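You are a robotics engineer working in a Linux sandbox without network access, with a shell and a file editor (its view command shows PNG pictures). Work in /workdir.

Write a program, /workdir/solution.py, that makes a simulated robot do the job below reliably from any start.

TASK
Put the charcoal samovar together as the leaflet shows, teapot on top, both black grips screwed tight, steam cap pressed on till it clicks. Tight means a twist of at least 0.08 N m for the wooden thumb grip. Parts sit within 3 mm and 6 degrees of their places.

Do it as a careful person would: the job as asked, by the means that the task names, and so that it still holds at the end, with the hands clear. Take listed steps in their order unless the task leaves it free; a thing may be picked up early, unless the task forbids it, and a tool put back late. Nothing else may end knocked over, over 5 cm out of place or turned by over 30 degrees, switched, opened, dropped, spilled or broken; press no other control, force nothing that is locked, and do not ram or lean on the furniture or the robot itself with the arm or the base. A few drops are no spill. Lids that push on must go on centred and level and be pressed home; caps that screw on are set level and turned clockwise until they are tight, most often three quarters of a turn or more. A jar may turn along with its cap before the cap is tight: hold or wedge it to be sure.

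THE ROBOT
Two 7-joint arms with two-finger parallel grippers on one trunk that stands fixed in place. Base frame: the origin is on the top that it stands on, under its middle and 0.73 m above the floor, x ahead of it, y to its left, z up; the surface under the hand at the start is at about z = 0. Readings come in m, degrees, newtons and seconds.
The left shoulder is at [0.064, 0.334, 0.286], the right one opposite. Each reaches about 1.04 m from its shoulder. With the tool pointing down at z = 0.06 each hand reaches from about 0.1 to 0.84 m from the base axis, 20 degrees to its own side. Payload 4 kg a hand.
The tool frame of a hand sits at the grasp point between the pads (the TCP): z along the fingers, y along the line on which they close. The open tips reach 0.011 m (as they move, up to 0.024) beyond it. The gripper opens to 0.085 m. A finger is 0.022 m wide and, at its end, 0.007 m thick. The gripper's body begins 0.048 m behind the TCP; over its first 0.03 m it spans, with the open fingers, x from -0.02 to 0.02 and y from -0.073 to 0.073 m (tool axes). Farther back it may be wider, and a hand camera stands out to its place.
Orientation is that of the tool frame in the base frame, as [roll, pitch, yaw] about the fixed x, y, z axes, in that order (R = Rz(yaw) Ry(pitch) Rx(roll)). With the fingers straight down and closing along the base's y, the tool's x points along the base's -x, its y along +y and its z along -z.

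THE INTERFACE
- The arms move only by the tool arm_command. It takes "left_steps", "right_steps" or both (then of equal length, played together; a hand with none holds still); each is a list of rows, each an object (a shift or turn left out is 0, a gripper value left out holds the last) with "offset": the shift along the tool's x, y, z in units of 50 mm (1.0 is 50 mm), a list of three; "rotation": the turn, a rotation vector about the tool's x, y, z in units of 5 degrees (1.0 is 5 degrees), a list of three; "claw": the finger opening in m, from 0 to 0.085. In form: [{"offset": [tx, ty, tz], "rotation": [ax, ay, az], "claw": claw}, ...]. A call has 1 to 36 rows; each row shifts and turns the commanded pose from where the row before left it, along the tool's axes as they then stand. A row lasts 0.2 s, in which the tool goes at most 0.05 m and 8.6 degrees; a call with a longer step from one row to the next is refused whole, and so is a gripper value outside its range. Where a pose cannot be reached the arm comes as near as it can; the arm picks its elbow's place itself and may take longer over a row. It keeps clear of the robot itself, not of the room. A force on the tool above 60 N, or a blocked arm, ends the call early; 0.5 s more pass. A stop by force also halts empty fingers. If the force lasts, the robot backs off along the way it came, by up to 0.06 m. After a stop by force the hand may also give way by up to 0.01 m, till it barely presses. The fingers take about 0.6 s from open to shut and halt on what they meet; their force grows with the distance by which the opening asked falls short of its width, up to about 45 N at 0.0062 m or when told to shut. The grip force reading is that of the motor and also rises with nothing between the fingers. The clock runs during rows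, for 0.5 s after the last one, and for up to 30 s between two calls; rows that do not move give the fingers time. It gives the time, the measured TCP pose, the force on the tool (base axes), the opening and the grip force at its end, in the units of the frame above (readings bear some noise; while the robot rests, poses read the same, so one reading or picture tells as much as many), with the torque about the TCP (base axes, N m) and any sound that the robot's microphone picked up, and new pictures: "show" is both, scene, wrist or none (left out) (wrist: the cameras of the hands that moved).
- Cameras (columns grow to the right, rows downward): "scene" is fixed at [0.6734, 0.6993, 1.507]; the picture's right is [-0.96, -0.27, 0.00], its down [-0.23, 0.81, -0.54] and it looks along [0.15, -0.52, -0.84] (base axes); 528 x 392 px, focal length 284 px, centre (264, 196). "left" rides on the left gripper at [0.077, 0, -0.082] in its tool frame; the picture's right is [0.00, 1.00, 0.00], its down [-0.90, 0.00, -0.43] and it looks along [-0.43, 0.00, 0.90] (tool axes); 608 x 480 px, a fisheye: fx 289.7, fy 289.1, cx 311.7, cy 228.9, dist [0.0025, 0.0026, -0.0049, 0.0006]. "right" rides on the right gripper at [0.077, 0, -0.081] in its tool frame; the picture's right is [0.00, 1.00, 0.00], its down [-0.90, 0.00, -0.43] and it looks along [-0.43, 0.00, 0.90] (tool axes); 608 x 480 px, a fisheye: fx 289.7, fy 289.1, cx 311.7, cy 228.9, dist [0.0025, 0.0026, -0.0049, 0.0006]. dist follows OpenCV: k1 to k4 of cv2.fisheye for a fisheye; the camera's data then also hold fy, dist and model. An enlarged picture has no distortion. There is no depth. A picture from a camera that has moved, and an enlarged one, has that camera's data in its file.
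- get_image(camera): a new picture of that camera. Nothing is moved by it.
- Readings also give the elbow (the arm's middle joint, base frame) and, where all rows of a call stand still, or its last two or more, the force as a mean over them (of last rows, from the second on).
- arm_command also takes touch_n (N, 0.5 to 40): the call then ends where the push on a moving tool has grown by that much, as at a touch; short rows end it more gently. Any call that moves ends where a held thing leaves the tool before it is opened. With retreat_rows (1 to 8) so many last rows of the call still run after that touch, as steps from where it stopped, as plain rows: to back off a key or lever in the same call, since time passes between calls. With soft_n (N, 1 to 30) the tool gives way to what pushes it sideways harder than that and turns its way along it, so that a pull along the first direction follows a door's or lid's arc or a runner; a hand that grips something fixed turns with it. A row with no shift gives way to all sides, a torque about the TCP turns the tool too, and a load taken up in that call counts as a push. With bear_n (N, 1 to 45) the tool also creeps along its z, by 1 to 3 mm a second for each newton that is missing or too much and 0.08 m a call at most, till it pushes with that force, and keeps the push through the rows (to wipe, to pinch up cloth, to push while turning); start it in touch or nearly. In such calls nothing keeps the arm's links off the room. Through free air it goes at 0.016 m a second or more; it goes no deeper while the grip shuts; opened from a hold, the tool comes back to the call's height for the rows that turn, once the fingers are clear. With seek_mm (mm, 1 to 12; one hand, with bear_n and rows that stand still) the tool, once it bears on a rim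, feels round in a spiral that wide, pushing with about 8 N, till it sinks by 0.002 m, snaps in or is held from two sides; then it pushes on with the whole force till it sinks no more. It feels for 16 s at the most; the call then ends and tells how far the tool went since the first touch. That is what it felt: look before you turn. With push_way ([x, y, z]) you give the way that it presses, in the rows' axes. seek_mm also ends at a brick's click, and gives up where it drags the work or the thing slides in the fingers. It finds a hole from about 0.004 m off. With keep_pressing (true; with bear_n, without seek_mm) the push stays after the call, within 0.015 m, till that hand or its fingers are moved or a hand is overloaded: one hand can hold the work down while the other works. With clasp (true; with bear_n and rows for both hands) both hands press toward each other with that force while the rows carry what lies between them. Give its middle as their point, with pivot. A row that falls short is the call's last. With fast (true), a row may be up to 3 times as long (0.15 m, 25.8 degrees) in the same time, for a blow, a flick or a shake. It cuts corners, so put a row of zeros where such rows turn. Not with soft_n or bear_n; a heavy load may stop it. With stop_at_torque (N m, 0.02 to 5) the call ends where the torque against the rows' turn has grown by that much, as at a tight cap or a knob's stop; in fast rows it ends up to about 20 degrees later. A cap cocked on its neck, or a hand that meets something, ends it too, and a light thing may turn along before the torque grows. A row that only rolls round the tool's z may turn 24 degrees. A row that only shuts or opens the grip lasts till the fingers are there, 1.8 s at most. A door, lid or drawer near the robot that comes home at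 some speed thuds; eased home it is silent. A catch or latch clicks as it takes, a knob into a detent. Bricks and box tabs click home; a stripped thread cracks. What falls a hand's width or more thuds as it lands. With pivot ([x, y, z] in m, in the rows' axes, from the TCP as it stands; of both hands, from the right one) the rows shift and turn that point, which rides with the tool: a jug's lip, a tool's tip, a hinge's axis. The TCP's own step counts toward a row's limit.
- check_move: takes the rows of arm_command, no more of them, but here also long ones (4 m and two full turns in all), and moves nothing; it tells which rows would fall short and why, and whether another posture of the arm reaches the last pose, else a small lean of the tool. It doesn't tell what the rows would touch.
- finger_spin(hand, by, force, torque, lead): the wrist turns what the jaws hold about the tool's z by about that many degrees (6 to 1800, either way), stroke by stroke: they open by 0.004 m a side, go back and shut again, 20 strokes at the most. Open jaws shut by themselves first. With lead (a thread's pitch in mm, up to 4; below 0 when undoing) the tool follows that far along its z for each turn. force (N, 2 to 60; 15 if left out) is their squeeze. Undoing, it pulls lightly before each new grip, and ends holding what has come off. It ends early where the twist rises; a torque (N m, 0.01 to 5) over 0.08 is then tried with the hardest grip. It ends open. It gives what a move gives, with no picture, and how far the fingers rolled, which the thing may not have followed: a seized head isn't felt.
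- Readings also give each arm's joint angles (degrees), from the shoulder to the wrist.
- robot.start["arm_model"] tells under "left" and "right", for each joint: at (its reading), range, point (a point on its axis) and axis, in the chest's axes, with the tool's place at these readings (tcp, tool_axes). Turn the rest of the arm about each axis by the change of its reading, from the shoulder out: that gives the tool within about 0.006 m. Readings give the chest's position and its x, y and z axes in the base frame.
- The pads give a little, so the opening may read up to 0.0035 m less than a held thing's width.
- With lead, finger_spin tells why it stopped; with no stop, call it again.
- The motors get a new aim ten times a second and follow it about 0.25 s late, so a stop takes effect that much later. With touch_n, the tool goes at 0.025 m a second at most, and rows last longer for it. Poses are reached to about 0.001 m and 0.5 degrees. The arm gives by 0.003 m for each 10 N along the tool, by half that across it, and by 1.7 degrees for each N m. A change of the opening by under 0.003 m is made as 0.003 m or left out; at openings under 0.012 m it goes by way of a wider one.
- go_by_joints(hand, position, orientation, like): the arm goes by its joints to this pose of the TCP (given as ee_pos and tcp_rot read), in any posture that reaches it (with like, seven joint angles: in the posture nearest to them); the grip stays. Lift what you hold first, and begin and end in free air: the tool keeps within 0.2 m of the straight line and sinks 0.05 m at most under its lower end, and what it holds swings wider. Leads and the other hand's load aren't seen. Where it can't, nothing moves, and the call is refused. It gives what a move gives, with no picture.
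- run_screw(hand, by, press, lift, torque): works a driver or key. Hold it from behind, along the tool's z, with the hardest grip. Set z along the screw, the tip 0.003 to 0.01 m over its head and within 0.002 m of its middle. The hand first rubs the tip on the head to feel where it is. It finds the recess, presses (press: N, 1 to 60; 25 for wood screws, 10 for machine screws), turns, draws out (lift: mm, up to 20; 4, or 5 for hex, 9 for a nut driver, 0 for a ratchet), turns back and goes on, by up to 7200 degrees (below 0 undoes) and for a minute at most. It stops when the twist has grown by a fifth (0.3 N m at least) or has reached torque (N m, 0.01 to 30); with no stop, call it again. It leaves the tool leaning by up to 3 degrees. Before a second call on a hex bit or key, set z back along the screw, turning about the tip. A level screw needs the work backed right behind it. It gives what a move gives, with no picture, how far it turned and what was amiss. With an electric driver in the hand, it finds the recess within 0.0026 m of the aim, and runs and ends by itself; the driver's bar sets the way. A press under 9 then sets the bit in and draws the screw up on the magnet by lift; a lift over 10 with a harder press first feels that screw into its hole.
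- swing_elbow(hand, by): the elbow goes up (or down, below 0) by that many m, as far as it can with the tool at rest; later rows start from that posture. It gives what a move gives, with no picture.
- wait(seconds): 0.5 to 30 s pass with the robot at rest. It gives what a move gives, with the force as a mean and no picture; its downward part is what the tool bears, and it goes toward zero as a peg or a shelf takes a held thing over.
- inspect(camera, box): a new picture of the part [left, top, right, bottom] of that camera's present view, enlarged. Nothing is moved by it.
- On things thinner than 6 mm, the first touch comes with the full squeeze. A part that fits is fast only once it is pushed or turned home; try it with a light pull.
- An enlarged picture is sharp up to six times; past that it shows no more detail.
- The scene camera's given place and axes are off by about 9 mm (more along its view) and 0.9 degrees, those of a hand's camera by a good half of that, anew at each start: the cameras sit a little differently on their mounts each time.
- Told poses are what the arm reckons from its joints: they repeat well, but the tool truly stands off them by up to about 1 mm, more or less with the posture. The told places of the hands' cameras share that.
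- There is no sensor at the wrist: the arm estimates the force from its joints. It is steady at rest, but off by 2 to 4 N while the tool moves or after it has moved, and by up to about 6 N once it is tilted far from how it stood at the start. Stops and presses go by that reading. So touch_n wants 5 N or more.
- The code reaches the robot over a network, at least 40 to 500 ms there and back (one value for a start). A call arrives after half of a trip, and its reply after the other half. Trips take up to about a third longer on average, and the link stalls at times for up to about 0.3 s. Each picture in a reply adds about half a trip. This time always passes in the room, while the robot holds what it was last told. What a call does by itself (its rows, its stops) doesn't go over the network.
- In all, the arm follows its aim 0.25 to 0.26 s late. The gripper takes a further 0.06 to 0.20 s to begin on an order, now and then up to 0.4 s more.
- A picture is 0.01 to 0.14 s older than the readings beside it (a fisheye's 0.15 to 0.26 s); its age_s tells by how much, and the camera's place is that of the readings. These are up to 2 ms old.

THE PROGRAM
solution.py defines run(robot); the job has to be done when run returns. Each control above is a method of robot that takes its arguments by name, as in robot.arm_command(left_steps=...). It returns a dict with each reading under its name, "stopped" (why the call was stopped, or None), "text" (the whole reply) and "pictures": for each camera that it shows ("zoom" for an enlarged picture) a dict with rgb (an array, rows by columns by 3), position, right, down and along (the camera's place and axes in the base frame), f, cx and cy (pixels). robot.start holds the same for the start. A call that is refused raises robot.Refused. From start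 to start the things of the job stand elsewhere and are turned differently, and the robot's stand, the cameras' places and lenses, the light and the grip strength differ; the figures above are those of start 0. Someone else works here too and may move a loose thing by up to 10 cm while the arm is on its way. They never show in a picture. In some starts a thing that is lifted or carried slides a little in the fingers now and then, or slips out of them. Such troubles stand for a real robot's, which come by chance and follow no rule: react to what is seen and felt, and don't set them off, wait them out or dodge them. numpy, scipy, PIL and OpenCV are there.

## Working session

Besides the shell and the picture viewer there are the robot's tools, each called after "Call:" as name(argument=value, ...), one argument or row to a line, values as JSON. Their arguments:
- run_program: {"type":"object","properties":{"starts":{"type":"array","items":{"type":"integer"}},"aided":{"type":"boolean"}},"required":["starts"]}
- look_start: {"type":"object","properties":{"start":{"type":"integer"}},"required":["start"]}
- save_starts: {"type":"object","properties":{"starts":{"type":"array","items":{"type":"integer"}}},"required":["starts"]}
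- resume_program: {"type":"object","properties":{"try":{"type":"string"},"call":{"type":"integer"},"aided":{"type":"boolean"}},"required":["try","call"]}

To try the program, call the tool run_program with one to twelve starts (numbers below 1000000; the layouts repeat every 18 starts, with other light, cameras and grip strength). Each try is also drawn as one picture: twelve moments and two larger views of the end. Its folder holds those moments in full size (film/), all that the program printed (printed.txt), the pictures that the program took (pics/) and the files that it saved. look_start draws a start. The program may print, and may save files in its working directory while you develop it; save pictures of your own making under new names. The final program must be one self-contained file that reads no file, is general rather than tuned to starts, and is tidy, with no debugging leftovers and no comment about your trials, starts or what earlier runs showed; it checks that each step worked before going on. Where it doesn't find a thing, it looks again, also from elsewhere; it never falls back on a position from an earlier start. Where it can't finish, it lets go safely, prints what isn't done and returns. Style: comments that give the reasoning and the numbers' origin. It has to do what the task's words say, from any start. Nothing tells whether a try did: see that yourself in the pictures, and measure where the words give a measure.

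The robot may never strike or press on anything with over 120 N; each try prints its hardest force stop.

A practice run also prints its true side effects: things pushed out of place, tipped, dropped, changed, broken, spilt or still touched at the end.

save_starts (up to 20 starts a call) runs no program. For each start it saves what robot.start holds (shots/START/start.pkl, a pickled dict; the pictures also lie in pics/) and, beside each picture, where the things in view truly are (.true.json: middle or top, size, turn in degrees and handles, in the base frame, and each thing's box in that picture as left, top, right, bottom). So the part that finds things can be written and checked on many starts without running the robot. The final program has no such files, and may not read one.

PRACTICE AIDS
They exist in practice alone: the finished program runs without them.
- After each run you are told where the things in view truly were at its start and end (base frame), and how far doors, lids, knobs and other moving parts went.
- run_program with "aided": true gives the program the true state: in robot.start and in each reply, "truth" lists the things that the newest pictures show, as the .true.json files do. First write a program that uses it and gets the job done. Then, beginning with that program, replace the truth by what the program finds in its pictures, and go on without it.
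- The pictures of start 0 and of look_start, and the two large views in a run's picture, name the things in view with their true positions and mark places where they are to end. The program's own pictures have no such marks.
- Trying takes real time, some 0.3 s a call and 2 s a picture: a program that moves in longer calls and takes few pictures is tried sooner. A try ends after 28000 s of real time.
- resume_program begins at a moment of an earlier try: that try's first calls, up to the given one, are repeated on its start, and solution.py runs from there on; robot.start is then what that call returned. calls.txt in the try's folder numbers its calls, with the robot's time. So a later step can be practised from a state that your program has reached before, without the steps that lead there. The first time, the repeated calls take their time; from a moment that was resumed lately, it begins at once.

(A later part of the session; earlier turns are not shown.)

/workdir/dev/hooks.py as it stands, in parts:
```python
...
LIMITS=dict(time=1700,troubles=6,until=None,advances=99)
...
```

```bash
cd /workdir && cat dev/src/70_plan.py dev/src/30_parts.py; cat dev/resume.sh dev/build.sh dev/hooks.py dev/lim.py dev/truthscene.py
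```

```text
# ---------------------------------------------------------------- choosing a grasp

HOVER = 60 * MM  # the hand looks from this far over its grasp: the tips then clear the tallest part by 40 mm
REACH_IN = 80 * MM  # a slanted way in is this long: from outside the body's belly to its foot
ABOVE = 15 * MM  # a load waits this far over the height at which it could first touch
SPARE, SEAT_SPARE = 14 * MM, 8 * MM  # how much wider than the part the fingers come and go: on the board, at a seat
MOST_LEAN = 74 * DEG  # beyond this the wrist would touch the table
SEAT_LEAN = 39 * DEG  # up to here the camera still sees the seat, and the hand keeps clear of the samovar
MOST_TIP = 75 * DEG  # one grasp tips a part by this much at ease: from 45 degrees of lean to 30 the other way

# Where a load may go: its poses, whether its turn about its axis is free, the heights from which it may touch and is
# let go, how far the hand may lean there, and how much wider the fingers may open.
Target = namedtuple("Target", "poses any_spin entry drop lean spare is_seat")
Plan = namedtuple("Plan", "cost arm grasp width target")


def board_target(poses, drop):
    """Places of rest on the board. The last 30 mm are felt for, in case something lies there unseen."""
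    return Target(poses, True, 30 * MM, drop, MOST_LEAN, SPARE, False)


def grasp_table(part):
    """Ways to pinch a part: tool poses in its axes, widths, costs, and families that differ only on the pad."""
    lean, across, deep = (v.ravel() for v in np.meshgrid(np.arange(-170, 181, 10), np.arange(-9, 10, 3) * MM,
                                                         np.arange(-4, 14) * MM))
    table = []
    for number, hold in enumerate(part.holds):
        width = hold.width * MM
        tip = tip_reach(width)
        line = np.outer(np.arange(hold.low + 0.25, hold.high, 0.5), Z * MM)
        aside = shift(hold.x * MM * X) @ hold.turns
        tools = (shift(line.mean(0)) @ turn(np.outer(lean * DEG, Y)) @ DOWN
                 @ shift(np.column_stack([across, 0 * deep, deep - tip])))
        x, _, z = np.moveaxis(carry(inverse(tools), line), -1, 0)
        # bite is the length (mm) of the held stretch that lies on the pad; near the pad's edge it counts less.
        bite = 0.5 * np.clip(np.minimum(PAD_HALF - np.abs(x), tip - z) / (2.5 * MM), 0, 1).sum(1)
        depth = np.where(np.abs(x) < PAD_HALF, tip - z, 0).max(1)
        room = [part.shape.distance(carry(aside[0] @ tools, tip_points(width) + ahead * Z).reshape(-1, 3))
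                .reshape(len(tools), -1).min(1) for ahead in (0, 1 * MM)]
        good = (bite >= min(2.5, 0.9 * (hold.high - hold.low))) & (room[0] > 1 * MM)
        # All costs are scaled so that 1 is a clear drawback, like a joint at its limit or a lean of 35 degrees.
        # Here the drawbacks are a short or shallow bite, little room, a pinch off the pad's middle and a second hold.
        cost = (5 / np.clip(bite, 1, 10) + 0.15 * (room[1] < 1 * MM) + 12 * np.abs(across) + 8 * np.abs(deep)
                + 1.5 * number + 60 * np.maximum(4.5 * MM - depth, 0))
        for k, spin in enumerate(aside):
            table.append((spin @ tools[good], np.full(good.sum(), width), cost[good],
                          (number * 100 + k) * 1000 + lean[good]))
    return [np.concatenate(column) for column in zip(*table)]


def tools_at(target, grasps):
    """The tool's pose for each grasp (rows) as it lets go at each of the target's poses (columns)."""
    if target.any_spin:
        grasps = standing((0, 0, 0), np.pi / 2 - heading(grasps[:, :3, 1])) @ grasps
    return raised(target.poses, target.drop)[None] @ grasps[:, None]


def gets_past(part, grasp, tool, width, spare):
    """Whether the opened hand clears the part itself on its way straight down to tool, or straight up from there."""
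    hand = np.concatenate([carry(tool, hand_points(width + 3 * MM, 6)), *carry(
        raised(tool, np.linspace(0.1, 0.7, 4) * HOVER), hand_points(width + spare - 4 * MM, 6))])
    return part.shape.distance(carry(grasp @ inverse(tool), hand)).min() > 0.3 * MM


class Planner(Finder):
    def __init__(self, robot):
        super().__init__(robot)
        self.grasps = {part: grasp_table(part) for part in self.parts}

    def awkwardness(self, arm, tools, lift):
        """The cost of tool poses that the hand has to come down to from lift above."""
        cost = (arm.strain(tools) + arm.strain(raised(tools, lift))) / 2 + (lean_of(tools) / (35 * DEG)) ** 2
        for other, pose in self.refused:
            if other is arm:
                # What failed is ruled out, to 40 mm and 20 degrees, and speaks for the other arm around that place.
                cost = np.where(np.abs((tools - pose) * (1, 1, 1, 8)).max((-1, -2)) < 0.35, np.inf,
                                cost + (np.linalg.norm((tools - pose)[..., :3, 3], axis=-1) < 0.04))
        return cost

    def tightness(self, arm, tool, width, spare, lift, part):
        """The cost of how near the hand comes to other things on its way down to tool; infinite if it touches."""
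        wide = min(width + spare, OPEN)
        for spacing, steps in ((25, 1), (6, 4)):  # a few points rule out most poses quickly
            points = np.concatenate([carry(tool, hand_points(width, spacing)), arm.forearm_points(tool),
                                     *carry(raised(tool, np.linspace(0, lift, steps)), hand_points(wide, spacing))])
            gap = self.gap(points, self.things(part))
            # A plan leaves a millimetre for the part to lie otherwise in the fingers than was meant.
            if min(gap, self.height(points)) < (0.2 if arm.load else 1.2) * MM:
                return np.inf
        return 4 * MM / (gap + 1 * MM)

    def placing(self, arm, part, grasp, width, target):
        """The best of the target's poses for this grasp, as its cost and the tool's pose."""
        tools = tools_at(target, grasp[None])[0]
        costs = self.awkwardness(arm, tools, target.entry + ABOVE) + np.where(lean_of(tools) > target.lean, np.inf, 0)
        if arm.load:
            costs += 0.15 * np.linalg.norm(rotation_vector(inverse(arm.pose) @ tools), axis=1)
        best = np.inf, None
        for tried, k in enumerate(np.argsort(costs)[:100]):
            # 0.13 is the least that tightness can add. With the load in hand, more time is spent on the choice.
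            if costs[k] + 0.13 < best[0] and (arm.load or tried < 2 or best[1] is None):
                cost = costs[k] + self.tightness(arm, tools[k], width, target.spare, target.entry + ABOVE, part)
                best = min(best, (cost, tools[k]), key=lambda choice: choice[0])
        return best

    def plan_for(self, part, target):
        """The best arm and grasp to take the part from where it is to the target, or None."""
        grasps, widths, costs, families = self.grasps[part]
        keep = np.flatnonzero(lean_of(part.pose @ grasps) < MOST_LEAN)
        # All the target's poses are as high as its first two, and tilted like one of these.
        at_goal = tools_at(target._replace(poses=target.poses[:2]), grasps[keep])
        at_goal = at_goal[np.arange(len(keep)), lean_of(at_goal).argmin(1)]
        fine = lean_of(at_goal) <= target.lean
        keep, at_goal = keep[fine], at_goal[fine]
        costs = costs.copy()
        for width in np.unique(widths[keep]):  # the corners of the pads need room at both ends of the move
            these = widths[keep] == width
            corners = np.concatenate([tip_points(w)[[0, 8, 9, 10, 11, 19, 20, 21]] for w in (width, width + SPARE)])
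            here, there = carry(part.pose @ grasps[keep[these]], corners), carry(at_goal[these], corners)
            room = np.min([self.height(here), self.height(there), self.gap(here, self.things(part))], 0)
            costs[keep[these]] += np.where(room < 1.3 * MM, np.inf, 0.6 * MM / np.maximum(room, 1 * MM))
        keep = keep[np.argsort(costs[keep])]  # only the best of each family is kept
        keep = keep[np.unique(families[keep], return_index=True)[1]]
        choices = []
        for arm in self.arms if len(keep) else ():
            taking = costs[keep] + self.awkwardness(arm, part.pose @ grasps[keep], HOVER)
            taking += 0.3 * np.linalg.norm(arm.pose[:3, 3] - part.pose[:3, 3])
            leaving = self.awkwardness(arm, tools_at(target, grasps[keep]), target.entry + ABOVE).min(1)
            choices += [(a + b, a, arm, g) for a, b, g in zip(taking, leaving, keep) if np.isfinite(a + b)]
        plans = []
        # The costly check of the whole hand goes to the likeliest choices only, until eight have passed it.
        for least, taking, arm, g in sorted(choices, key=lambda choice: choice[0]):
            if len(plans) == 8 or any(least + 0.3 > plan.cost for plan in plans):
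                break
            tool = part.pose @ grasps[g]
            cost = taking + self.tightness(arm, tool, widths[g], SPARE, HOVER, part)
            if np.isfinite(cost) and gets_past(part, grasps[g], tool, widths[g], SPARE):
                leaving, tool = self.placing(arm, part, grasps[g], widths[g], target)
                if np.isfinite(leaving) and gets_past(part, grasps[g], tool, widths[g], target.spare):
                    plans.append(Plan(cost + leaving, arm, grasps[g], widths[g], target))
        return min(plans, key=lambda plan: plan.cost, default=None)

    def seat_target(self, part):
        """The part's seats. In a stack, the play of each part is used to lean it back toward the body's axis."""
        seats = part.seats()
        if part.host.round:
            seats = shift(np.clip((part.due() - seats[0])[:3, 3] / 2, -0.5 * MM, 0.5 * MM) * (1, 1, 0)) @ seats
        return Target(seats, part.round, part.entry, part.drop, SEAT_LEAN, SEAT_SPARE, True)

    def free_places(self, part):
        """Poses on the board with room for the part, in easy reach of an arm that also reaches its seat."""
        grid = np.stack(np.meshgrid(np.arange(-0.4, 0.41, 0.02), np.arange(-0.11, 0.12, 0.02), [BOARD_TOP]), -1)
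        spots = carry(self.board.pose, grid.reshape(-1, 3))
        ring = level(np.arange(12) * 30 * DEG)
        room = self.gap(spots[:, None] + np.concatenate([r * ring + h * Z for h in (0.015, 0.08, 0.13)
                                                         for r in (0.01, part.shape.radius + 0.02)]), self.things(part))
        seat = part.seats()[0, :3, 3] + (part.entry + 0.05) * Z
        ease = [sum(arm.strain(tool_pose(p, heading(p - arm.shoulder))) for p in (spots + 0.03 * Z, seat))
                for arm in self.arms]
        cost = np.minimum(np.min(ease, 0), 9) + 30 * MM / np.maximum(room, 0.1 * MM) + 2 * apart(spots, part.middle)
        cost += 8 * np.maximum(0.32 - spots[:, 0], 0)  # close to the robot, its arms are in each other's way
        chosen = []
        while len(chosen) < 8:
            chosen.append(spots[cost.argmin()])
            cost[apart(spots, chosen[-1]) < 0.06] += 9
        return (shift(np.array(chosen))[:, None] @ spins(12)).reshape(-1, 4, 4)

    def rest_target(self, part, tilt):
        """Ways to leave the part on the board at that tilt."""
        poses = self.free_places(part)
        if tilt > 40 * DEG:
            # It will be stood up by a hand that leans over from its top end, so it has to point a way that allows that.
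            tools = poses[:, None] @ tool_pose(0.03 * Z, np.array([np.pi, 0]), np.outer([50, 30], DEG * Y))
            ease = np.min([(arm.strain(tools) + arm.strain(raised(tools, HOVER))).sum(1) for arm in self.arms], 0)
            ease += 30 * (FAR - self.gap(carry(tools[:, 0], hand_points(OPEN, 14)), self.things(part)))
            poses = poses[np.argsort(ease)[:40]]
        # It is tipped about its own y, to either side, and raised until its lowest point is on the board.
        _, y, z = (part.shape.cloud - part.shape.middle[2] * Z).T
        ways = (standing((np.abs(y) * np.sin(tilt) - z * np.cos(tilt)).max() * Z, np.array([0, np.pi]))
                @ turn(np.outer([tilt, -tilt], Y)) @ shift(-part.shape.middle[2] * Z))
        return board_target((poses[:, None] @ ways).reshape(-1, 4, 4), 1.5 * MM * (tilt > 0))

    def targets(self, part):
        """Where a part may go next, the best first: its seat, a rest where it settles nearer to upright, any rest."""
        yield self.seat_target(part)
        tilt = angle_between(part.pose[:3, 2], Z)
        # The key stands on a narrow end, and would not right itself.
        less = [0] if part is self.key else np.arange(max(tilt - MOST_TIP, 0), tilt, 15 * DEG)
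        for goal in (*less, tilt):
            yield self.rest_target(part, goal)

    def plan(self, part):
        return next(filter(None, (self.plan_for(part, target) for target in self.targets(part))), None)

    def slanted_ways(self, part):
        """Ways to reach in for a part along the fingers and pinch it anyhow, the best first: arm, tool pose, width."""
        cloud, others, ways = carry(part.pose, part.shape.cloud), self.things(part), []
        steps = shift(np.outer(np.linspace(0, -REACH_IN, 6), Z))
        for yaw, lean in itertools.product(np.arange(0, 360, 15) * DEG, np.arange(-70, 71, 10) * DEG):
            across = level(yaw + np.pi / 2)
            span = (cloud - part.middle) @ across
            width = round(np.ptp(span), 3)
            # The tips go 5 mm past the part's middle, if they then stay 2 mm off the ground even when shut.
            tool = tool_pose(part.middle + (span.min() + width / 2) * across, yaw, lean * across)
            tool = tool @ shift((5 * MM - tip_reach(width)) * Z)
            lowest = min(self.height(carry(tool, tip_points(w))) for w in (0, width + SPARE))
            tool = raised(tool, max(2 * MM - lowest, 0))
            costs = [self.awkwardness(arm, tool @ steps[::5], 0).mean() for arm in self.arms]
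            if width < OPEN - SPARE and np.isfinite(min(costs)):
                hand = np.concatenate([hand_points(w, 8) for w in (width, width + SPARE)])
                for arm, cost in zip(self.arms, costs):
                    points = np.concatenate([carry(tool @ steps, hand), arm.forearm_points(tool @ steps)], 1)
                    gap = self.gap(points, others).min()
                    if np.isfinite(cost) and min(gap, self.height(points).min()) > 1.5 * MM:
                        ways.append((0.3 * cost + 8 * MM / gap + 20 * width, arm, tool, width))
        return [way[1:] for way in sorted(ways, key=lambda way: way[0])]


# ---------------------------------------------------------------- the samovar set (mm, measured from pictures)

BOARD_TOP = 12 * MM
BOARD_HALF = np.array([460, 165]) * MM

# An upright stretch, on the part's axis or x beside it, that the pads may pinch in any of turns about it.
Hold = namedtuple("Hold", "low high width turns x", defaults=[spins(24), 0])


class Thing:
    """Something on the table. pose (foot of its axis, z up along it) is None until it has been found."""

    def __init__(self, name, shape, pose=None):
< truncated lines 234-300 >
...spins(2))
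    studs = [lathe([0, 11, 2.4, 11, 2.4, 18.6, 1.5, 19.4, 0, 19.4], (x, 0, 0)) for x in (-55, 55)]
    vent = lathe([0, 11, 4.2, 11, 4.2, 18.8, 0, 18.8], (0, -55, 0))
    cover = Part("ring cover", Shape([lathe([19.8, 5.5, 65.4, 5.5, 65.4, 0, 67.3, 0, 67.3, 5.5, 74, 5.5, 74, 8.5,
                                             60, 11.6, 25, 11.6, 25, 25.6, 19.8, 25.6]), *studs, vent]),
                 [Hold(13, 25.6, 50)], body, (0, 0, 159.5), 36, spins(1))
    grip = Shape([lathe([2.75, 0, 8, 0, 6.3, 6, 10.7, 11, 11.5, 21, 8, 25.1, 0, 26, 0, 10, 2.75, 10])])
    grips = [Part(f"{side} thumb grip", grip, [Hold(14, 21.1, 23)], cover, (x, 0, 11.6), 7.8, proud=2)
             for side, x in (("left", -55), ("right", 55))]
    cap = Part("steam cap", Shape([lathe([5.3, 0, 8, 0, 8, 14, 5, 17, 0, 17, 0, 12, 4.5, 12, 4.5, 1])]),
               [Hold(0, 14, 16)], cover, (0, -55, 11.6), 7.2, proud=5)
    damper = Part("chimney damper", Shape([lathe([0, 0, 14.2, 0, 15.2, 1, 15.2, 8, 18.5, 8, 18.5, 11, 7, 11, 7, 23,
                                                  5, 25, 0, 25])]),
                  [Hold(11, 23, 14), Hold(8, 11, 37)], body, (0, 0, 192), 8)
    crown = Part("teapot crown", Shape([lathe([20.4, 0, 23.5, 0, 23.5, 18, 29, 30, 29, 46, 25.7, 46, 25.05, 40,
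                                               20.4, 40])]),
                 [Hold(30, 46, 58)], body, (0, 0, 185), 18)
    handle = [(-35, 0, 50), (-55.4, 0, 54.7), (-63.5, 0, 52.5), (-68.4, 0, 45.3), (-68.1, 0, 33.4), (-62, 0, 25.3),
              (-39, 0, 21.6)]
    spout = [(41, 0, 26.7), (56, 0, 34.3), (62.4, 0, 54.3), (70, 0, 62)]
    belly = lathe([0, 0, 24, 0, 24, 4, 30, 10, 39.3, 20, 42.7, 27, 43.4, 34, 42.2, 41, 37.3, 48, 33.4, 53.5, 26, 59,
                   26, 64, 21.9, 64, 21.9, 57, 34, 45, 38.5, 33, 35, 21, 24, 9, 0, 5])
    # The belly is wider than the jaws and the neck is too low for the pads, so the teapot is held by its handle, with
    # the camera over its belly. Where no wrist can turn that way, the spout serves in the same manner.
    pot = Part("brewing teapot", Shape([belly], bent_rod(handle, 4.6) + bent_rod(spout, 5.1)),
               [Hold(21, 31, 9.5, spins(2)[1:], -60), Hold(33, 43, 10.2, spins(1), 58)],
               crown, (0, 0, 40), 6, spins(1))
    # The infuser's flange is no wider than the teapot's neck, which stops the finger tips 5 mm short of the seat.
    infuser = Part("leaf infuser", Shape([lathe([0, 0, 18.8, 0, 20.8, 2, 20.8, 35, 25.5, 35, 25.5, 37, 18.1, 37,
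                                                 18.1, 3, 0, 3])]),
                   [Hold(35, 37, 51), Hold(2, 30, 41.6)], pot, (0, 0, 29), 35, drop=5)
    lid = Part("teapot cover", Shape([lathe([0, 0, 16.5, 0, 17.7, 1.2, 17.7, 7, 25.5, 7, 25.5, 10, 7, 16, 7, 26,
                                             4, 29, 0, 29])]),
               [Hold(16, 26, 14), Hold(7, 10, 51)], infuser, (0, 0, 30), 7)
    return body, [key, cover, *grips, cap, damper, crown, pot, infuser, lid]


BOARD_CORNERS = np.array([(-460, -165, 12), (460, -165, 12), (460, 165, 12), (-460, 165, 12)])
LEAFLET_CORNERS = np.array([(-210, 0, 5), (210, 0, 5), (210, 153, 264.5), (-210, 153, 264.5)])


def furnishings():
    """The board, the wooden peg that stands on it, and the leaflet; origins lie on the table, x along the long side."""
    board = Shape(wires=list(zip(BOARD_CORNERS, np.roll(BOARD_CORNERS, 1, 0))),
                  blocks=[block(BOARD_CORNERS[0] * (1, 1, 0), BOARD_CORNERS[2])])
    peg = Shape([lathe([0, 0, 12, 0, 12, 24, 7.1, 24, 6.1, 23, 6.1, 4, 0, 4])])
    leaflet = Shape(wires=list(zip(LEAFLET_CORNERS, np.roll(LEAFLET_CORNERS, 1, 0))),
                    blocks=[block((-214, -0.5, 0), (214, 40, 305), shift(5 * MM * Z) @ turn(-X * 30.5 * DEG))])
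    return Thing("board", board), Thing("peg", peg), Thing("leaflet", leaflet)
#!/bin/sh
# usage: dev/resume.sh STATE.pkl extra files
S=$1; shift
python -c "import base64,sys;print('import pickle,base64\nSTATE=pickle.loads(base64.b64decode(%r))'%base64.b64encode(open('$S','rb').read()))" > /tmp/state.py
/workdir/dev/build.sh /tmp/state.py "$@"
#!/bin/sh
# usage: dev/build.sh [extra files appended]
cd /workdir && python - "$@" <<'PY'
import ast,glob,re,sys
s='\n\n\n'.join(open(f).read().strip('\n') for f in sorted(glob.glob('dev/src/*.py')))+'\n'
s=re.sub(r'\n{4,}','\n\n\n',s)+''.join(open(f).read() for f in sys.argv[1:])
ast.parse(s); open('solution.py','w').write(s); print(s.count('\n'),'lines')
PY


# ======== development hooks
import pickle, time, traceback
np.set_printoptions(precision=2, suppress=True, linewidth=200)
_LOG=open('log.txt','w'); _print=print
def print(*a): _print(*a,file=_LOG,flush=True)
_N=[0]; _T0=time.process_time()
def draw(view,shape,pose,im=None,sp=6):
    im=view.rgb.copy() if im is None else im
    p,px,ac,l,o=view.outline(shape,inverse(view.camera)@pose,sp)
    if len(p):
        s,off=view.crossings(px,ac,3); g=(s*np.exp(-.5*off**2)).max(1)
        for q,k in zip(px,g): cv2.circle(im,(int(q[0]*8),int(q[1]*8)),8,(0,255,0) if k>.4 else (255,0,255),-1,cv2.LINE_AA,3)
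    return im
def keep(name,view,shape=None,pose=None,**extra):
    _N[0]+=1; n='%03d_%s'%(_N[0],name.replace(' ','_'))
    im=view.rgb if shape is None else draw(view,shape,pose)
    cv2.imwrite(n+'.jpg',im[...,::-1],[cv2.IMWRITE_JPEG_QUALITY,88])
    pickle.dump(dict(png=cv2.imencode('.png',view.rgb)[1],free=cv2.imencode('.png',view.free)[1],told=view.told,camera=view.camera,f=view.f,centre=view.centre,pose=pose,dist=view.dist,scale=view.scale,**extra),open(n+'.pkl','wb'))
    return n
def delta(a,b,shape=None):
    d=inverse(a)@b
    if shape is not None: m=shift(shape.middle[2]*Z); d=inverse(m)@d@m
    return '%s %s'%(np.round(d[:3,3]*1e3,1),np.round(rotation_vector(d)/DEG,1))
def T_(J): return 't%.0f'%_START[1].last['time']
def tr(J,thing,pose):
    T=_START[1].last.get('truth')
    c=[t for t in T or () if t['name']==thing.name or 'grip' in t['name'] and 'grip' in thing.name or t['name']=='charcoal samovar' and thing.name=='samovar body']
    if not c: return ''
    m=carry(pose,min(thing.members,key=lambda t:t.name!=thing.name).shape.middle); t=min(c,key=lambda t:np.linalg.norm(m-t['centre']))
    if thing.name=='samovar body': return ' TRUE %s %.0f'%(np.round((pose-truth_pose(t,thing))[:2,3]*1e3,1),wrap(heading(pose[:3,0])-t['yaw']*DEG)/DEG)
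    return ' TRUE %s tilt %.0f/%d'%(np.round((m-t['centre'])*1e3),angle_between(pose[:3,2],Z)/DEG,t['tilt'])+('' if thing.round else ' dyaw %.0f'%(wrap(heading(pose[:3,0])-t['yaw']*DEG)/DEG))
def ctx(J): return dict(things=[(t.name,t.pose) for t in (*J.things(),J.board) if t.pose is not None],held=[(a.load.name,a.pose@a.held) for a in J.arms if a.load],truth=_START[1].last.get('truth'))
def wrapm(cls,name):
    old=getattr(cls,name)
    def deco(f):
        setattr(cls,name,lambda *a,**k:f(old,*a,**k))
    return deco
@wrapm(Eyes,'refit')
def _(old,self,thing,views,pose,allowed,reach=0.0,pivot=None):
    m=old(self,thing,views,pose,allowed,reach,pivot)
    ns=[keep(('held_' if pivot is not None else '')+thing.name,v,thing.shape,m.pose,prior=pose,pivot=pivot,allowed=allowed,share=m.share,**ctx(self)) for v in views]
    d=delta(pose,m.pose,thing.shape) if pivot is None else delta(pivot,m.pose@inverse(pose)@pivot)
    print('  %s sh %.2f len %.0f d %s%s'%(ns[0],m.share,m.length,d,tr(self,thing,m.pose)))
    return m
@wrapm(Eyes,'check_load')
def _(old,self,arm):
    h=arm.held; old(self,arm)
    if not alike(h,arm.held,2*MM,3*DEG): print('  LOAD MOVED',delta(h,arm.held),tr(self,arm.load,arm.pose@arm.held))
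@wrapm(Arm,'look')
def _(old,self,point,radius):
    v=old(self,point,radius); _START[2]=v; return v
@wrapm(Arm,'glance')
def _(old,self):
    v=old(self); keep('glance_'+self.side,v); return v
@wrapm(Finder,'recognise')
def _(old,self,thing,view,point):
    m=old(self,thing,view,point); view.__dict__.setdefault('rec',[]).append((m.merit,thing,m)); return m
@wrapm(Finder,'identify')
def _(old,self,arm,point):
    c=ctx(self); r=old(self,arm,point); v=_START[2]; rec=sorted(v.rec,key=lambda r:-r[0]); _,th,m=rec[0]
    n=keep('spot',v,th.shape,m.pose,point=point,**c)
    print('  %s %s %s %s%s'%(T_(self),n,'FOUND' if r else 'none %s'%point,' | '.join('%s %.2f %.0f'%(t.name[-10:],m.share,k) for k,t,m in rec[:2] if k>0),tr(self,th,m.pose) if r else ''))
    return r
@wrapm(Finder,'examine')
def _(old,self,arm,part):
    p=part.pose; c=ctx(self)
    try: old(self,arm,part)
    finally:
        v=_START[2]; m=v.rec[0][2]; n=keep('examine_'+part.name,v,part.shape,p if part.pose is None else part.pose,prior=p,**c)
        print('  %s anew %.2f %.0f'%(n,m.share,m.merit),'GONE' if part.pose is None else 'd '+delta(p,part.pose,part.shape)+tr(self,part,part.pose))
@wrapm(Arm,'note')
def _(old,self,reply):
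    extra=[k+': '+str(v) for k,v in reply.items() if k in('heard','fingers rolled')]
    r=reply['stopped']
    if (r and 'changed by' not in r) or extra: print('    t',reply['time'],self.side,'STOP',(r or '')[:90],extra,'F',reply[self.side+'_ft_force'],'op',reply[self.side+'_opening'])
    return old(self,reply)
@wrapm(Arm,'sink')
def _(old,self,tool,high,low,pace,force):
    r=old(self,tool,high,low,pace,force); print('  sink',r,np.round((self.pose-tool)[:3,3]*1e3,1),'F',self.reply[self.side+'_ft_force'],'op %.1f'%(self.opening*1e3)); return r
@wrapm(Planner,'plan')
def _(old,self,part):
    p=old(self,part)
    if not p: print(T_(self),'NO PLAN',part.name); return p
    T=part.pose@p.grasp
    print('%s cpu %.0f PLAN %s %s cost %.2f w %.0f lean %.0f tip %s %s'%(T_(self),time.process_time()-_T0,part.name,p.arm.side,p.cost,p.width*1e3,lean_of(T)/DEG,np.round(carry(p.grasp,[0,0,tip_reach(p.width)])*1e3),'seat' if p.target.is_seat else 'REST'))
    return p
@wrapm(Planner,'slanted_ways')
def _(old,self,part):
    w=old(self,part); print('  slanted',len(w),[(a.side,round(lean_of(t)/DEG),x) for a,t,x in w[:3]]); return w
@wrapm(Scene,'reach')
def _(old,self,arm,goal,onward=()):
    r=old(self,arm,goal,onward)
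    if not r: print('  NO REACH',arm.side,goal[:3,3],np.round(arm.posture(goal),2))
    return r
@wrapm(Arm,'lift_elbow')
def _(old,self):
    e=np.array(self.reply[self.side+'_elbow']); t=self.reply['time']; old(self)
    if self.reply['time']>t: print('  elbow',self.side,e,'->',np.array(self.reply[self.side+'_elbow']),'lean %.0f'%(lean_of(self.pose)/DEG))
@wrapm(Arm,'unwind')
def _(old,self): print('  unwind',self.side); old(self)
@wrapm(Job,'misfit')
def _(old,self,part,pose):
    r=old(self,part,pose); print('  MISFIT %s aside %.1f up %.1f ang %.1f due %.1f'%(part.name,r[0]*1e3,r[1]*1e3,r[2]/DEG,apart(pose[:3,3],part.due()[:3,3])*1e3)); return r
@wrapm(Job,'advance')
def _(old,self,part):
    save_state(self,part.name); print(T_(self),'call',_CALLS[0],'ADVANCE',part.name); old(self,part)
@wrapm(Job,'get_bearings')
def _(old,self):
    if not restore(self): old(self); save_state(self,'bearings'); print(T_(self),'bearings, fix',[delta(np.eye(4),a.fix) for a in self.arms],[delta(truth_pose(t,None),th.pose) for th in (self.board,self.leaflet) for t in _START[0].get('truth',()) if t['name']=='samovar '+th.name])
def save_state(J,tag):
    st=dict(fix=[a.fix for a in J.arms],things={t.name:{k:getattr(t,k,None) for k in('pose','mounted','fast','doubted','last_seen','strokes')} for t in (J.body,*J.parts,J.board,J.peg,J.leaflet)},calls=_CALLS[0],start={k:v for k,v in _START[0].items() if k!='pictures'},lens={a.side:{**a.lens,'rgb':a.lens['rgb'].shape} for a in J.arms})
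    pickle.dump(st,open('state_%03d_%s.pkl'%(_CALLS[0],tag.replace(' ','_')),'wb'))
_CALLS=[0]; _START=[None]*3
class Counted:
    def __init__(s,robot):
        s.r=robot; s.start=robot.start; s.Refused=robot.Refused
        if 'STATE' in globals():
            s.start={**STATE['start'],**robot.start,'pictures':{k:{**v,'rgb':np.zeros(v['rgb'],np.uint8)} for k,v in STATE['lens'].items()}}; _CALLS[0]=STATE['calls']
        _START[0]=s.last=s.start; _START[1]=s
    def __getattr__(s,n):
        f=getattr(s.r,n)
        def g(**k):
            _CALLS[0]+=1; r=f(**k)
            if 'time' in r: s.last=r
            return r
        return g
@wrapm(Scene,'step_back')
def _(old,self):
    if 'STATE' not in globals(): old(self)
@wrapm(Job,'persist')
def _(old,self,name,step):
    names=[p.name for p in self.parts]
    if not('STATE' in globals() and name in names[:-1] and self.parts[names.index(name)+1].mounted): old(self,name,step)
def restore(J):
    if 'STATE' not in globals(): return False
    for a,f in zip(J.arms,STATE['fix']): a.fix=f; a.note(_START[0])
    for t in (J.body,*J.parts,J.board,J.peg,J.leaflet): t.__dict__.update(STATE['things'][t.name]); t.fast=t.__dict__.pop('done',None) or getattr(t,'fast',False)
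    return True
_run=run
def run(robot):
    try: _run(Counted(robot))
    except Exception: print(traceback.format_exc()[-2500:])
    finally: print('END',T_(0),'cpu %.0f'%(time.process_time()-_T0)); _print([l[:150] for l in open('log.txt').read().splitlines()[-2:]])
# ---- watchdog
class Enough(BaseException): pass
LIMITS=dict(time=1700,troubles=6,until=None,advances=99)
_old_print=print
def print(*a):
    _old_print(*a)
    if isinstance(a[0],str) and any(a[0].startswith(p.name+': ') for p in samovar_names):
        LIMITS['troubles']-=1
        if LIMITS['troubles']<0: raise Enough
samovar_names=samovar_set()[1]
@wrapm(Arm,'note')
def _(old,self,reply):
    if reply['time']>LIMITS['time']: raise Enough
    return old(self,reply)
@wrapm(Job,'advance')
def _(old,self,part):
    LIMITS['advances']-=1
    if part.name==LIMITS['until'] or LIMITS['advances']<0: save_state(self,part.name); raise Enough
    old(self,part)
_run2=run
def run(robot):
    try: _run2(robot)
    except Enough: pass
@wrapm(Finder,'find')
def _(old,self,wanted,around=None):
    if 'STATE' not in globals() or len(wanted)==1: old(self,wanted,around)
LIMITS.update(troubles=12,time=2400)
NAMES={'tap key':'tap key','ring cover':'ring cover','steam cap':'steam cap','chimney damper':'chimney damper','teapot crown':'teapot crown','brewing teapot':'brewing teapot','leaf infuser':'leaf infuser','teapot cover':'teapot cover'}
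def truth_pose(t,thing):
    yaw=t['yaw']*DEG; c=np.array(t['centre'])
    if t['name']=='charcoal samovar': return standing(c*[1,1,0]-0.03*level(yaw-np.pi/2)+[0,0,.012],yaw)
    if t['name']=='samovar board': return standing(c*[1,1,0],yaw)
    if t['name']=='samovar leaflet': return standing(c*[1,1,0]+0.0965*level(yaw-np.pi/2),yaw)
    T=standing(c,yaw)@turn(X*t['tilt']*DEG)@shift(-thing.shape.middle)
    if t['tilt']==0: T[2,3]=round(T[2,3]/.012)*.012
    return T
def seed(scene,truth):
    grips=[p for p in scene.parts if 'grip' in p.name]
    for t in truth:
        n=t['name']
        if n=='wooden thumb grip': th=grips.pop(0)
        else: th={'charcoal samovar':scene.body,'samovar board':scene.board,'samovar leaflet':scene.leaflet,**{p.name:p for p in scene.parts}}.get(n)
        if th: th.pose=truth_pose(t,th)
```

```bash
cd /workdir && cp solution.py dev/clean_051.py && ls runs/044_start115/state* && cat > dev/e34.py <<'EOF'
# force the spout hold
_gt=grasp_table
def grasp_table(part):
    t=_gt(part)
    if part.name=='brewing teapot':
        k=t[3]>=100000-500
        t=[c[k] for c in t]
    return t
LIMITS.update(until='leaf infuser')
EOF
sh dev/resume.sh runs/044_start115/state_455_brewing_teapot.pkl dev/truthscene.py dev/hooks.py dev/lim.py dev/e34.py
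```

```text
runs/044_start115/state_047_bearings.pkl
runs/044_start115/state_123_tap_key.pkl
runs/044_start115/state_137_tap_key.pkl
runs/044_start115/state_165_ring_cover.pkl
runs/044_start115/state_190_left_thumb_grip.pkl
runs/044_start115/state_213_left_thumb_grip.pkl
runs/044_start115/state_263_right_thumb_grip.pkl
runs/044_start115/state_287_right_thumb_grip.pkl
runs/044_start115/state_337_steam_cap.pkl
runs/044_start115/state_362_steam_cap.pkl
runs/044_start115/state_406_chimney_damper.pkl
runs/044_start115/state_430_teapot_crown.pkl
runs/044_start115/state_455_brewing_teapot.pkl
runs/044_start115/state_483_leaf_infuser.pkl
runs/044_start115/state_515_leaf_infuser.pkl
runs/044_start115/state_518_leaf_infuser.pkl
runs/044_start115/state_521_leaf_infuser.pkl
runs/044_start115/state_524_leaf_infuser.pkl
runs/044_start115/state_527_leaf_infuser.pkl
runs/044_start115/state_530_leaf_infuser.pkl
runs/044_start115/state_533_leaf_infuser.pkl
runs/044_start115/state_536_leaf_infuser.pkl
runs/044_start115/state_539_leaf_infuser.pkl
runs/044_start115/state_542_leaf_infuser.pkl
runs/044_start115/state_545_leaf_infuser.pkl
2324 lines
```

Call:
resume_program(
  try="044_start115",
  call=455,
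  aided=true,
)

```text
start 115: the program ran to its end; ended at 1029 s after 27 calls; force stops 0; side effects: none; picture: runs/051_start115/film.png
truly, at the start (base frame, m): charcoal samovar middle [0.488, -0.152, 0.112], turned -141.0 degrees; tap key middle [0.658, -0.022, 0.042], turned -120.0 degrees; ring cover middle [0.636, -0.306, 0.025], turned 133.0 degrees; chimney damper middle [0.674, -0.468, 0.025], turned 66.0 degrees; teapot crown middle [0.235, 0.14, 0.035], turned -166.0 degrees; brewing teapot middle [0.315, -0.023, 0.045], turned 155.0 degrees; leaf infuser middle [0.44, 0.216, 0.031], turned -135.0 degrees; teapot cover middle [0.548, 0.053, 0.027], turned 76.0 degrees; wooden thumb grip middle [0.803, -0.21, 0.025], turned 106.0 degrees; wooden thumb grip middle [0.866, -0.277, 0.025], turned 174.0 degrees; steam cap middle [0.723, -0.101, 0.021], turned -95.0 degrees; samovar leaflet middle [0.447, -0.474, 0.133], turned 130.0 degrees; samovar board middle [0.515, -0.097, 0.018], turned 133.0 degrees
truly, at the end (base frame, m): charcoal samovar middle [0.488, -0.152, 0.112], turned -141.0 degrees; tap key middle [0.444, -0.098, 0.12], turned -141.0 degrees; ring cover middle [0.507, -0.176, 0.184], turned -142.0 degrees; chimney damper middle [0.507, -0.176, 0.217], turned 61.0 degrees; teapot crown middle [0.506, -0.176, 0.22], turned -172.0 degrees; brewing teapot middle [0.506, -0.175, 0.27], turned -141.0 degrees; leaf infuser middle [0.44, 0.216, 0.031], turned -135.0 degrees; teapot cover middle [0.548, 0.053, 0.027], turned 76.0 degrees; wooden thumb grip middle [0.463, -0.211, 0.196], turned 129.0 degrees; wooden thumb grip middle [0.55, -0.142, 0.196], turned 178.0 degrees; steam cap middle [0.472, -0.133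, 0.192], turned -87.0 degrees; samovar board middle [0.515, -0.097, 0.018], turned 133.0 degrees; samovar leaflet middle [0.447, -0.474, 0.133], turned 130.0 degrees
['  MISFIT brewing teapot aside 1.6 up 0.3 ang 0.3 due 1.3', 'END t1029 cpu 9']
```

```bash
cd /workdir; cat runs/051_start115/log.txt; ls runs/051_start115
```

```text
t991 call 455 ADVANCE brewing teapot
t991 cpu 4 PLAN brewing teapot right cost 2.46 w 10 lean 0 tip [58.  0. 31.] seat
  001_examine_brewing_teapot anew 0.65 1006 d [ 1.1  0.8 -0. ] [ 0.  -0.  -0.1] TRUE [-1.  0. -0.] tilt 0/0 dyaw -0
  sink False [-0.3 -0.5  0.6] F [-0.1, -0.1, 0.4] op 24.5
  003_held_brewing_teapot sh 0.64 len 1275 d [0.1 0.5 0.6] [-0.4  0.4 -1. ] TRUE [-2.  0. -1.] tilt 0/0 dyaw -0
  005_samovar_body sh 0.57 len 871 d [ 0.1 -0.5 -0. ] [ 0.  0. -0.] TRUE [-1.  -0.1] 0
  006_teapot_crown sh 0.65 len 2047 d [ 0.1 -0.2  0. ] [0. 0. 0.] TRUE [-1. -0.  0.] tilt 0/0
  009_held_brewing_teapot sh 0.69 len 1379 d [ 0.   0.4 -0.4] [-0.7 -0.1 -0.1] TRUE [-1. -1.  0.] tilt 1/0 dyaw -0
  sink False [-0.2  0.5 -0.6] F [-1.2, 0.1, 3.9] op 10.7
  010_brewing_teapot sh 0.75 len 3277 d [ 1.1 -0.6  0.5] [-0.6 -0.5 -0.1] TRUE [-2. -1.  0.] tilt 0/0 dyaw 1
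  MISFIT brewing teapot aside 1.6 up 0.3 ang 0.3 due 1.3
END t1029 cpu 9
001_examine_brewing_teapot.jpg
001_examine_brewing_teapot.pkl
002_glance_right.jpg
002_glance_right.pkl
003_held_brewing_teapot.jpg
003_held_brewing_teapot.pkl
004_glance_right.jpg
004_glance_right.pkl
005_samovar_body.jpg
005_samovar_body.pkl
006_teapot_crown.jpg
006_teapot_crown.pkl
007_teapot_crown.jpg
007_teapot_crown.pkl
008_glance_right.jpg
008_glance_right.pkl
009_held_brewing_teapot.jpg
009_held_brewing_teapot.pkl
010_brewing_teapot.jpg
010_brewing_teapot.pkl
011_brewing_teapot.jpg
011_brewing_teapot.pkl
calls.txt
film
film.png
log.txt
pics
printed.txt
solution.py
state_455_brewing_teapot.pkl
state_482_leaf_infuser.pkl
```

```bash
cd /workdir && cat runs/046_start366/printed.txt | head -30; sed -n '505,680p' runs/046_start366/calls.txt | cut -c1-170
```

```text
left thumb grip: the samovar has shifted under the hand
steam cap: the right arm was stopped (stopped in row 4 (right hand): the held thing left the tool; the commanded pose is now the measured one)
leaf infuser: the body is not found
leaf infuser: the body is not found
leaf infuser: the body is not found
teapot cover: the left arm was stopped (stopped in row 12 (left hand): the held thing left the tool; the commanded pose is now the measured one)
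The samovar is put together.
505 1129.5 s inspect
506 1130.2 s check_move
507 1132.5 s arm_command
508 1132.9 s inspect
509 1138.7 s check_move
510 1143.0 s arm_command
511 1143.5 s check_move
512 1148.4 s arm_command
513 1148.8 s inspect
514 1151.4 s arm_command
515 1155.7 s arm_command
516 1157.7 s arm_command
517 1160.2 s arm_command
518 1160.8 s inspect
519 1161.9 s check_move
520 1165.8 s arm_command
521 1166.3 s inspect
522 1167.4 s inspect
523 1169.8 s check_move
524 1171.9 s arm_command
525 1172.4 s inspect
526 1179.6 s arm_command
527 1181.3 s arm_command
528 1183.9 s arm_command
529 1185.4 s arm_command
530 1185.8 s inspect
531 1186.7 s check_move
532 1190.6 s arm_command
533 1191.0 s inspect
534 1192.0 s check_move
535 1195.3 s arm_command
536 1196.6 s arm_command
537 1200.2 s arm_command
538 1201.6 s arm_command
539 1203.1 s arm_command
540 1205.7 s arm_command
541 1207.0 s arm_command
542 1207.6 s check_move
543 1209.8 s arm_command
544 1210.2 s inspect
545 1211.2 s get_image
546 1212.0 s check_move
547 1215.7 s arm_command
548 1216.1 s inspect
549 1218.1 s get_image
550 1218.8 s check_move
551 1221.2 s arm_command
552 1221.6 s inspect
553 1223.3 s get_image
554 1224.1 s check_move
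555 1226.2 s arm_command
556 1226.6 s inspect
557 1227.2 s get_image
558 1229.2 s get_image
559 1230.0 s check_move
560 1232.2 s arm_command
561 1232.6 s inspect
562 1234.6 s get_image
563 1235.4 s check_move
564 1237.8 s arm_command
565 1238.1 s inspect
566 1238.7 s get_image
567 1240.5 s get_image
568 1241.3 s check_move
569 1243.4 s arm_command
570 1243.8 s inspect
571 1244.4 s get_image
572 1246.4 s get_image
573 1247.3 s check_move
574 1251.3 s arm_command
575 1251.8 s check_move
576 1256.4 s arm_command
577 1256.8 s inspect
578 1257.8 s check_move
579 1263.6 s arm_command
580 1265.1 s arm_command
581 1268.7 s arm_command
582 1270.0 s arm_command
583 1271.3 s arm_command
584 1273.6 s arm_command
585 1275.1 s arm_command
586 1275.8 s check_move
587 1278.6 s arm_command
588 1279.0 s inspect
589 1279.6 s get_image
590 1280.5 s get_image
591 1281.3 s check_move
592 1284.4 s arm_command
593 1284.8 s inspect
594 1286.6 s get_image
595 1287.3 s check_move
596 1289.4 s arm_command
597 1289.8 s inspect
598 1291.7 s get_image
599 1292.5 s check_move
600 1300.3 s arm_command
601 1300.7 s inspect
602 1302.5 s get_image
603 1303.2 s check_move
604 1305.4 s arm_command
605 1305.8 s inspect
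606 1307.6 s get_image
607 1308.4 s check_move
608 1312.0 s arm_command
609 1312.5 s inspect
610 1314.6 s get_image
611 1315.5 s check_move
612 1317.8 s arm_command
613 1318.2 s inspect
614 1318.8 s get_image
615 1320.6 s get_image
616 1321.5 s check_move
617 1324.6 s arm_command
618 1325.1 s inspect
619 1326.2 s get_image
620 1327.0 s check_move
621 1330.6 s arm_command
622 1331.0 s inspect
623 1331.6 s get_image
624 1333.6 s get_image
625 1334.8 s check_move
626 1337.6 s arm_command
627 1338.0 s inspect
628 1338.6 s get_image
629 1340.8 s check_move
630 1343.3 s arm_command
631 1343.8 s inspect
632 1345.0 s check_move
633 1349.3 s arm_command
634 1350.6 s arm_command
635 1354.1 s arm_command
636 1355.6 s arm_command
637 1357.1 s arm_command
638 1359.6 s arm_command
639 1361.1 s arm_command
640 1361.9 s check_move
641 1364.0 s arm_command
642 1364.4 s inspect
643 1365.4 s get_image
644 1366.2 s check_move
645 1369.3 s arm_command
646 1369.8 s inspect
647 1371.7 s get_image
648 1372.4 s check_move
649 1375.1 s arm_command
650 1375.5 s inspect
651 1377.4 s get_image
652 1378.2 s check_move
653 1383.3 s arm_command
654 1388.4 s arm_command
655 1388.8 s inspect
656 1389.4 s get_image
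657 1391.4 s get_image
658 1392.3 s check_move
659 1395.0 s arm_command
660 1395.5 s inspect
661 1397.6 s get_image
662 1398.4 s check_move
663 1400.9 s arm_command
664 1401.3 s inspect
665 1403.3 s get_image
666 1404.1 s check_move
667 1406.4 s arm_command
668 1406.8 s inspect
669 1409.0 s get_image
670 1409.9 s check_move
671 1414.6 s arm_command
672 1415.1 s check_move
673 1419.2 s arm_command
674 1419.7 s inspect
675 1420.9 s check_move
676 1423.0 s arm_command
677 1424.5 s arm_command
678 1428.3 s arm_command
679 1429.9 s arm_command
680 1431.2 s arm_command
```

```bash
cd /workdir && ls runs/046_start366/pics | grep png | awk 'NR>0' | tr '\n' ' '; cat dev/sheet.py; cat dev/dv.py | head -60
```

```text
000_left.png 000_right.png 000_scene.png 008_left.png 009_right.png 013_zoom.png 014_right.png 021_zoom.png 024_zoom.png 028_zoom.png 032_zoom.png 033_left.png 039_zoom.png 044_zoom.png 047_zoom.png 051_zoom.png 053_right.png 057_right.png 061_right.png 065_right.png 071_right.png 078_left.png 079_zoom.png 080_zoom.png 082_zoom.png 083_zoom.png 085_left.png 086_zoom.png 087_zoom.png 088_zoom.png 090_zoom.png 091_zoom.png 092_zoom.png 094_zoom.png 095_zoom.png 096_zoom.png 098_zoom.png 099_zoom.png 105_right.png 106_zoom.png 107_zoom.png 109_zoom.png 110_zoom.png 111_zoom.png 113_zoom.png 114_zoom.png 115_zoom.png 119_right.png 120_zoom.png 121_zoom.png 122_zoom.png 128_left.png 129_zoom.png 135_zoom.png 141_zoom.png 144_zoom.png 145_right.png 146_zoom.png 149_zoom.png 155_zoom.png 158_zoom.png 162_zoom.png 167_zoom.png 168_right.png 172_zoom.png 173_right.png 174_zoom.png 175_right.png 178_zoom.png 179_right.png 185_zoom.png 188_zoom.png 191_zoom.png 197_zoom.png 200_zoom.png 201_right.png 202_zoom.png 205_zoom.png 211_zoom.png 214_zoom.png 277_zoom.png 280_zoom.png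 283_zoom.png 296_zoom.png 299_zoom.png 302_zoom.png 308_zoom.png 311_zoom.png 312_zoom.png 315_zoom.png 320_zoom.png 323_zoom.png 373_zoom.png 376_zoom.png 379_zoom.png 385_zoom.png 394_zoom.png 397_right.png 398_zoom.png 401_zoom.png 407_zoom.png 410_zoom.png 411_right.png 412_zoom.png 415_zoom.png 421_zoom.png 424_zoom.png 439_zoom.png 442_zoom.png 455_zoom.png 458_zoom.png 461_zoom.png 464_zoom.png 467_zoom.png 470_zoom.png 482_zoom.png 486_zoom.png 489_zoom.png 494_zoom.png 497_zoom.png 498_right.png 499_zoom.png 502_zoom.png 507_zoom.png 510_zoom.png 514_zoom.png 519_zoom.png 522_zoom.png 523_right.png 524_zoom.png 527_zoom.png 532_zoom.png 535_zoom.png 540_zoom.png 546_zoom.png 547_right.png 550_zoom.png 551_right.png 552_zoom.png 555_zoom.png 556_right.png 561_zoom.png 564_zoom.png 569_zoom.png 575_zoom.png 578_zoom.png 579_zoom.png 582_zoom.png 587_zoom.png 590_zoom.png 601_zoom.png 602_left.png 605_zoom.png 606_left.png 609_zoom.png 611_left.png 614_zoom.png 615_left.png 616_left.png 619_zoom.png 620_left.png 623_zoom.png 624_left.png 625_left.png 628_zoom.png 629_left.png 630_left.png 635_zoom.png 646_zoom.png 647_right.png 648_right.png 651_zoom.png 652_right.png 656_zoom.png 657_right.png 660_zoom.png 661_right.png 664_zoom.png 665_right.png 668_zoom.png 669_right.png 672_zoom.png 673_right.png 674_right.png 677_zoom.png 678_right.png 681_zoom.png 682_right.png 683_right.png 686_zoom.png 687_right.png 690_zoom.png 702_zoom.png 703_right.png 706_zoom.png 707_right.png 710_zoom.png 711_right.png 715_zoom.png 716_right.png 717_right.png 720_zoom.png 721_right.png 724_zoom.png 725_right.png 728_zoom.png 729_right.png 734_zoom.png 746_zoom.png 749_zoom.png 752_zoom.png 755_zoom.png 758_zoom.png 763_zoom.png 772_zoom.png 775_left.png 776_zoom.png 780_zoom.png 786_zoom.png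 789_zoom.png 790_zoom.png 793_zoom.png 798_zoom.png 801_zoom.png 804_zoom.png 807_zoom.png 810_zoom.png 813_zoom.png from PIL import Image, ImageDraw
import sys
def sheet(files,out,cols=3,scale=1.0,labels=None):
    ims=[Image.open(f).convert('RGB') if isinstance(f,str) else Image.fromarray(f) for f in files]
    w=int(max(i.width for i in ims)*scale);h=int(max(i.height for i in ims)*scale)
    rows=(len(ims)+cols-1)//cols
    S=Image.new('RGB',(w*cols,h*rows))
    for k,i in enumerate(ims):
        i=i.resize((int(i.width*scale),int(i.height*scale)),Image.LANCZOS)
        lab=labels[k] if labels else (files[k][-28:] if isinstance(files[k],str) else str(k))
        ImageDraw.Draw(i).text((3,3),lab,fill=(0,255,0))
        S.paste(i,((k%cols)*w,(k//cols)*h))
    S.save(out)
if __name__=='__main__':
    sheet(sys.argv[4:],sys.argv[1],int(sys.argv[2]),float(sys.argv[3]))
import pickle,sys,glob,json,time,os
sys.path.insert(0,'/workdir/dev')
from sheet import sheet
for _f in sorted(glob.glob('/workdir/dev/src/*.py')): exec(compile(open(_f).read(),_f,'exec'))
np.set_printoptions(precision=4, suppress=True, linewidth=200)
def loadpic(f): return pickle.load(open(f,'rb'))['pictures']['zoom']
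def draw(view,shape,pose,im=None,sp=5,col=None):
    im=view.rgb.copy() if im is None else im
    p,px,ac,l,o=view.outline(shape,inverse(view.camera)@pose,sp)
    if len(p):
        s,off=view.crossings(px,ac,3); g=(s*np.exp(-.5*off**2)).max(1)
        for q,k in zip(px,g): cv2.circle(im,(int(q[0]*8),int(q[1]*8)),8,col or ((0,255,0) if k>.4 else (255,0,255)),-1,cv2.LINE_AA,3)
    return im
def pp(T): return '%s ax %s yaw %.1f'%(np.round(T[:3,3]*1e3,2),np.round(T[:3,2],3),heading(T[:3,0])/DEG)
def tri(obs):
    A=np.zeros((3,3));b=np.zeros(3)
    for v,u in obs:
        d=unit(v.camera[:3,:3]@np.r_[(np.array(u)-v.centre)/v.f,1]); M=np.eye(3)-np.outer(d,d); A+=M; b+=M@v.camera[:3,3]
    return np.linalg.solve(A,b)
def loadview(f):
    d=pickle.load(open(f,'rb')); T=d['told']
    v=View(dict(rgb=cv2.imdecode(d['png'],1),right=T[:3,0],down=T[:3,1],along=T[:3,2],position=T[:3,3],f=d['f'],cx=d['centre'][0]+.5,cy=d['centre'][1]+.5))
    v.dist=d.get('dist'); v.scale=d.get('scale',v.scale); v.camera=d['camera']; v.free=cv2.imdecode(d['free'],0); v.d=d; v.name=os.path.basename(f)[:-4]
    return v
def LV(run,n): return loadview(glob.glob('/workdir/runs/%03d_*/%03d_*.pkl'%(run,n))[0])
def fishview(pic,fix=np.eye(4)):
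    v=View(pic,fix); hide_hand(v,OPEN); return v
def truth(n): return json.load(open('/workdir/shots/%d/pics/000_scene.true.json'%(n%18)))['things']
exec(open('/workdir/dev/truthscene.py').read())
```

```bash
cd /workdir/runs/046_start366/pics && python ../../../dev/sheet.py /tmp/a.png 4 0.62 587_zoom.png 590_zoom.png 601_zoom.png 602_left.png 605_zoom.png 609_zoom.png 614_zoom.png 619_zoom.png 623_zoom.png 628_zoom.png 635_zoom.png 646_zoom.png; cat 601_zoom.json
```

```text
{"position": [0.4929, -0.034, 0.4282], "right": [-0.8957, -0.4329, 0.1021], "down": [-0.3294, 0.8, 0.5016], "along": [-0.2988, 0.4156, -0.8591], "f": 394.0, "cx": 376.1, "cy": 490.6, "age_s": 0.232}
```

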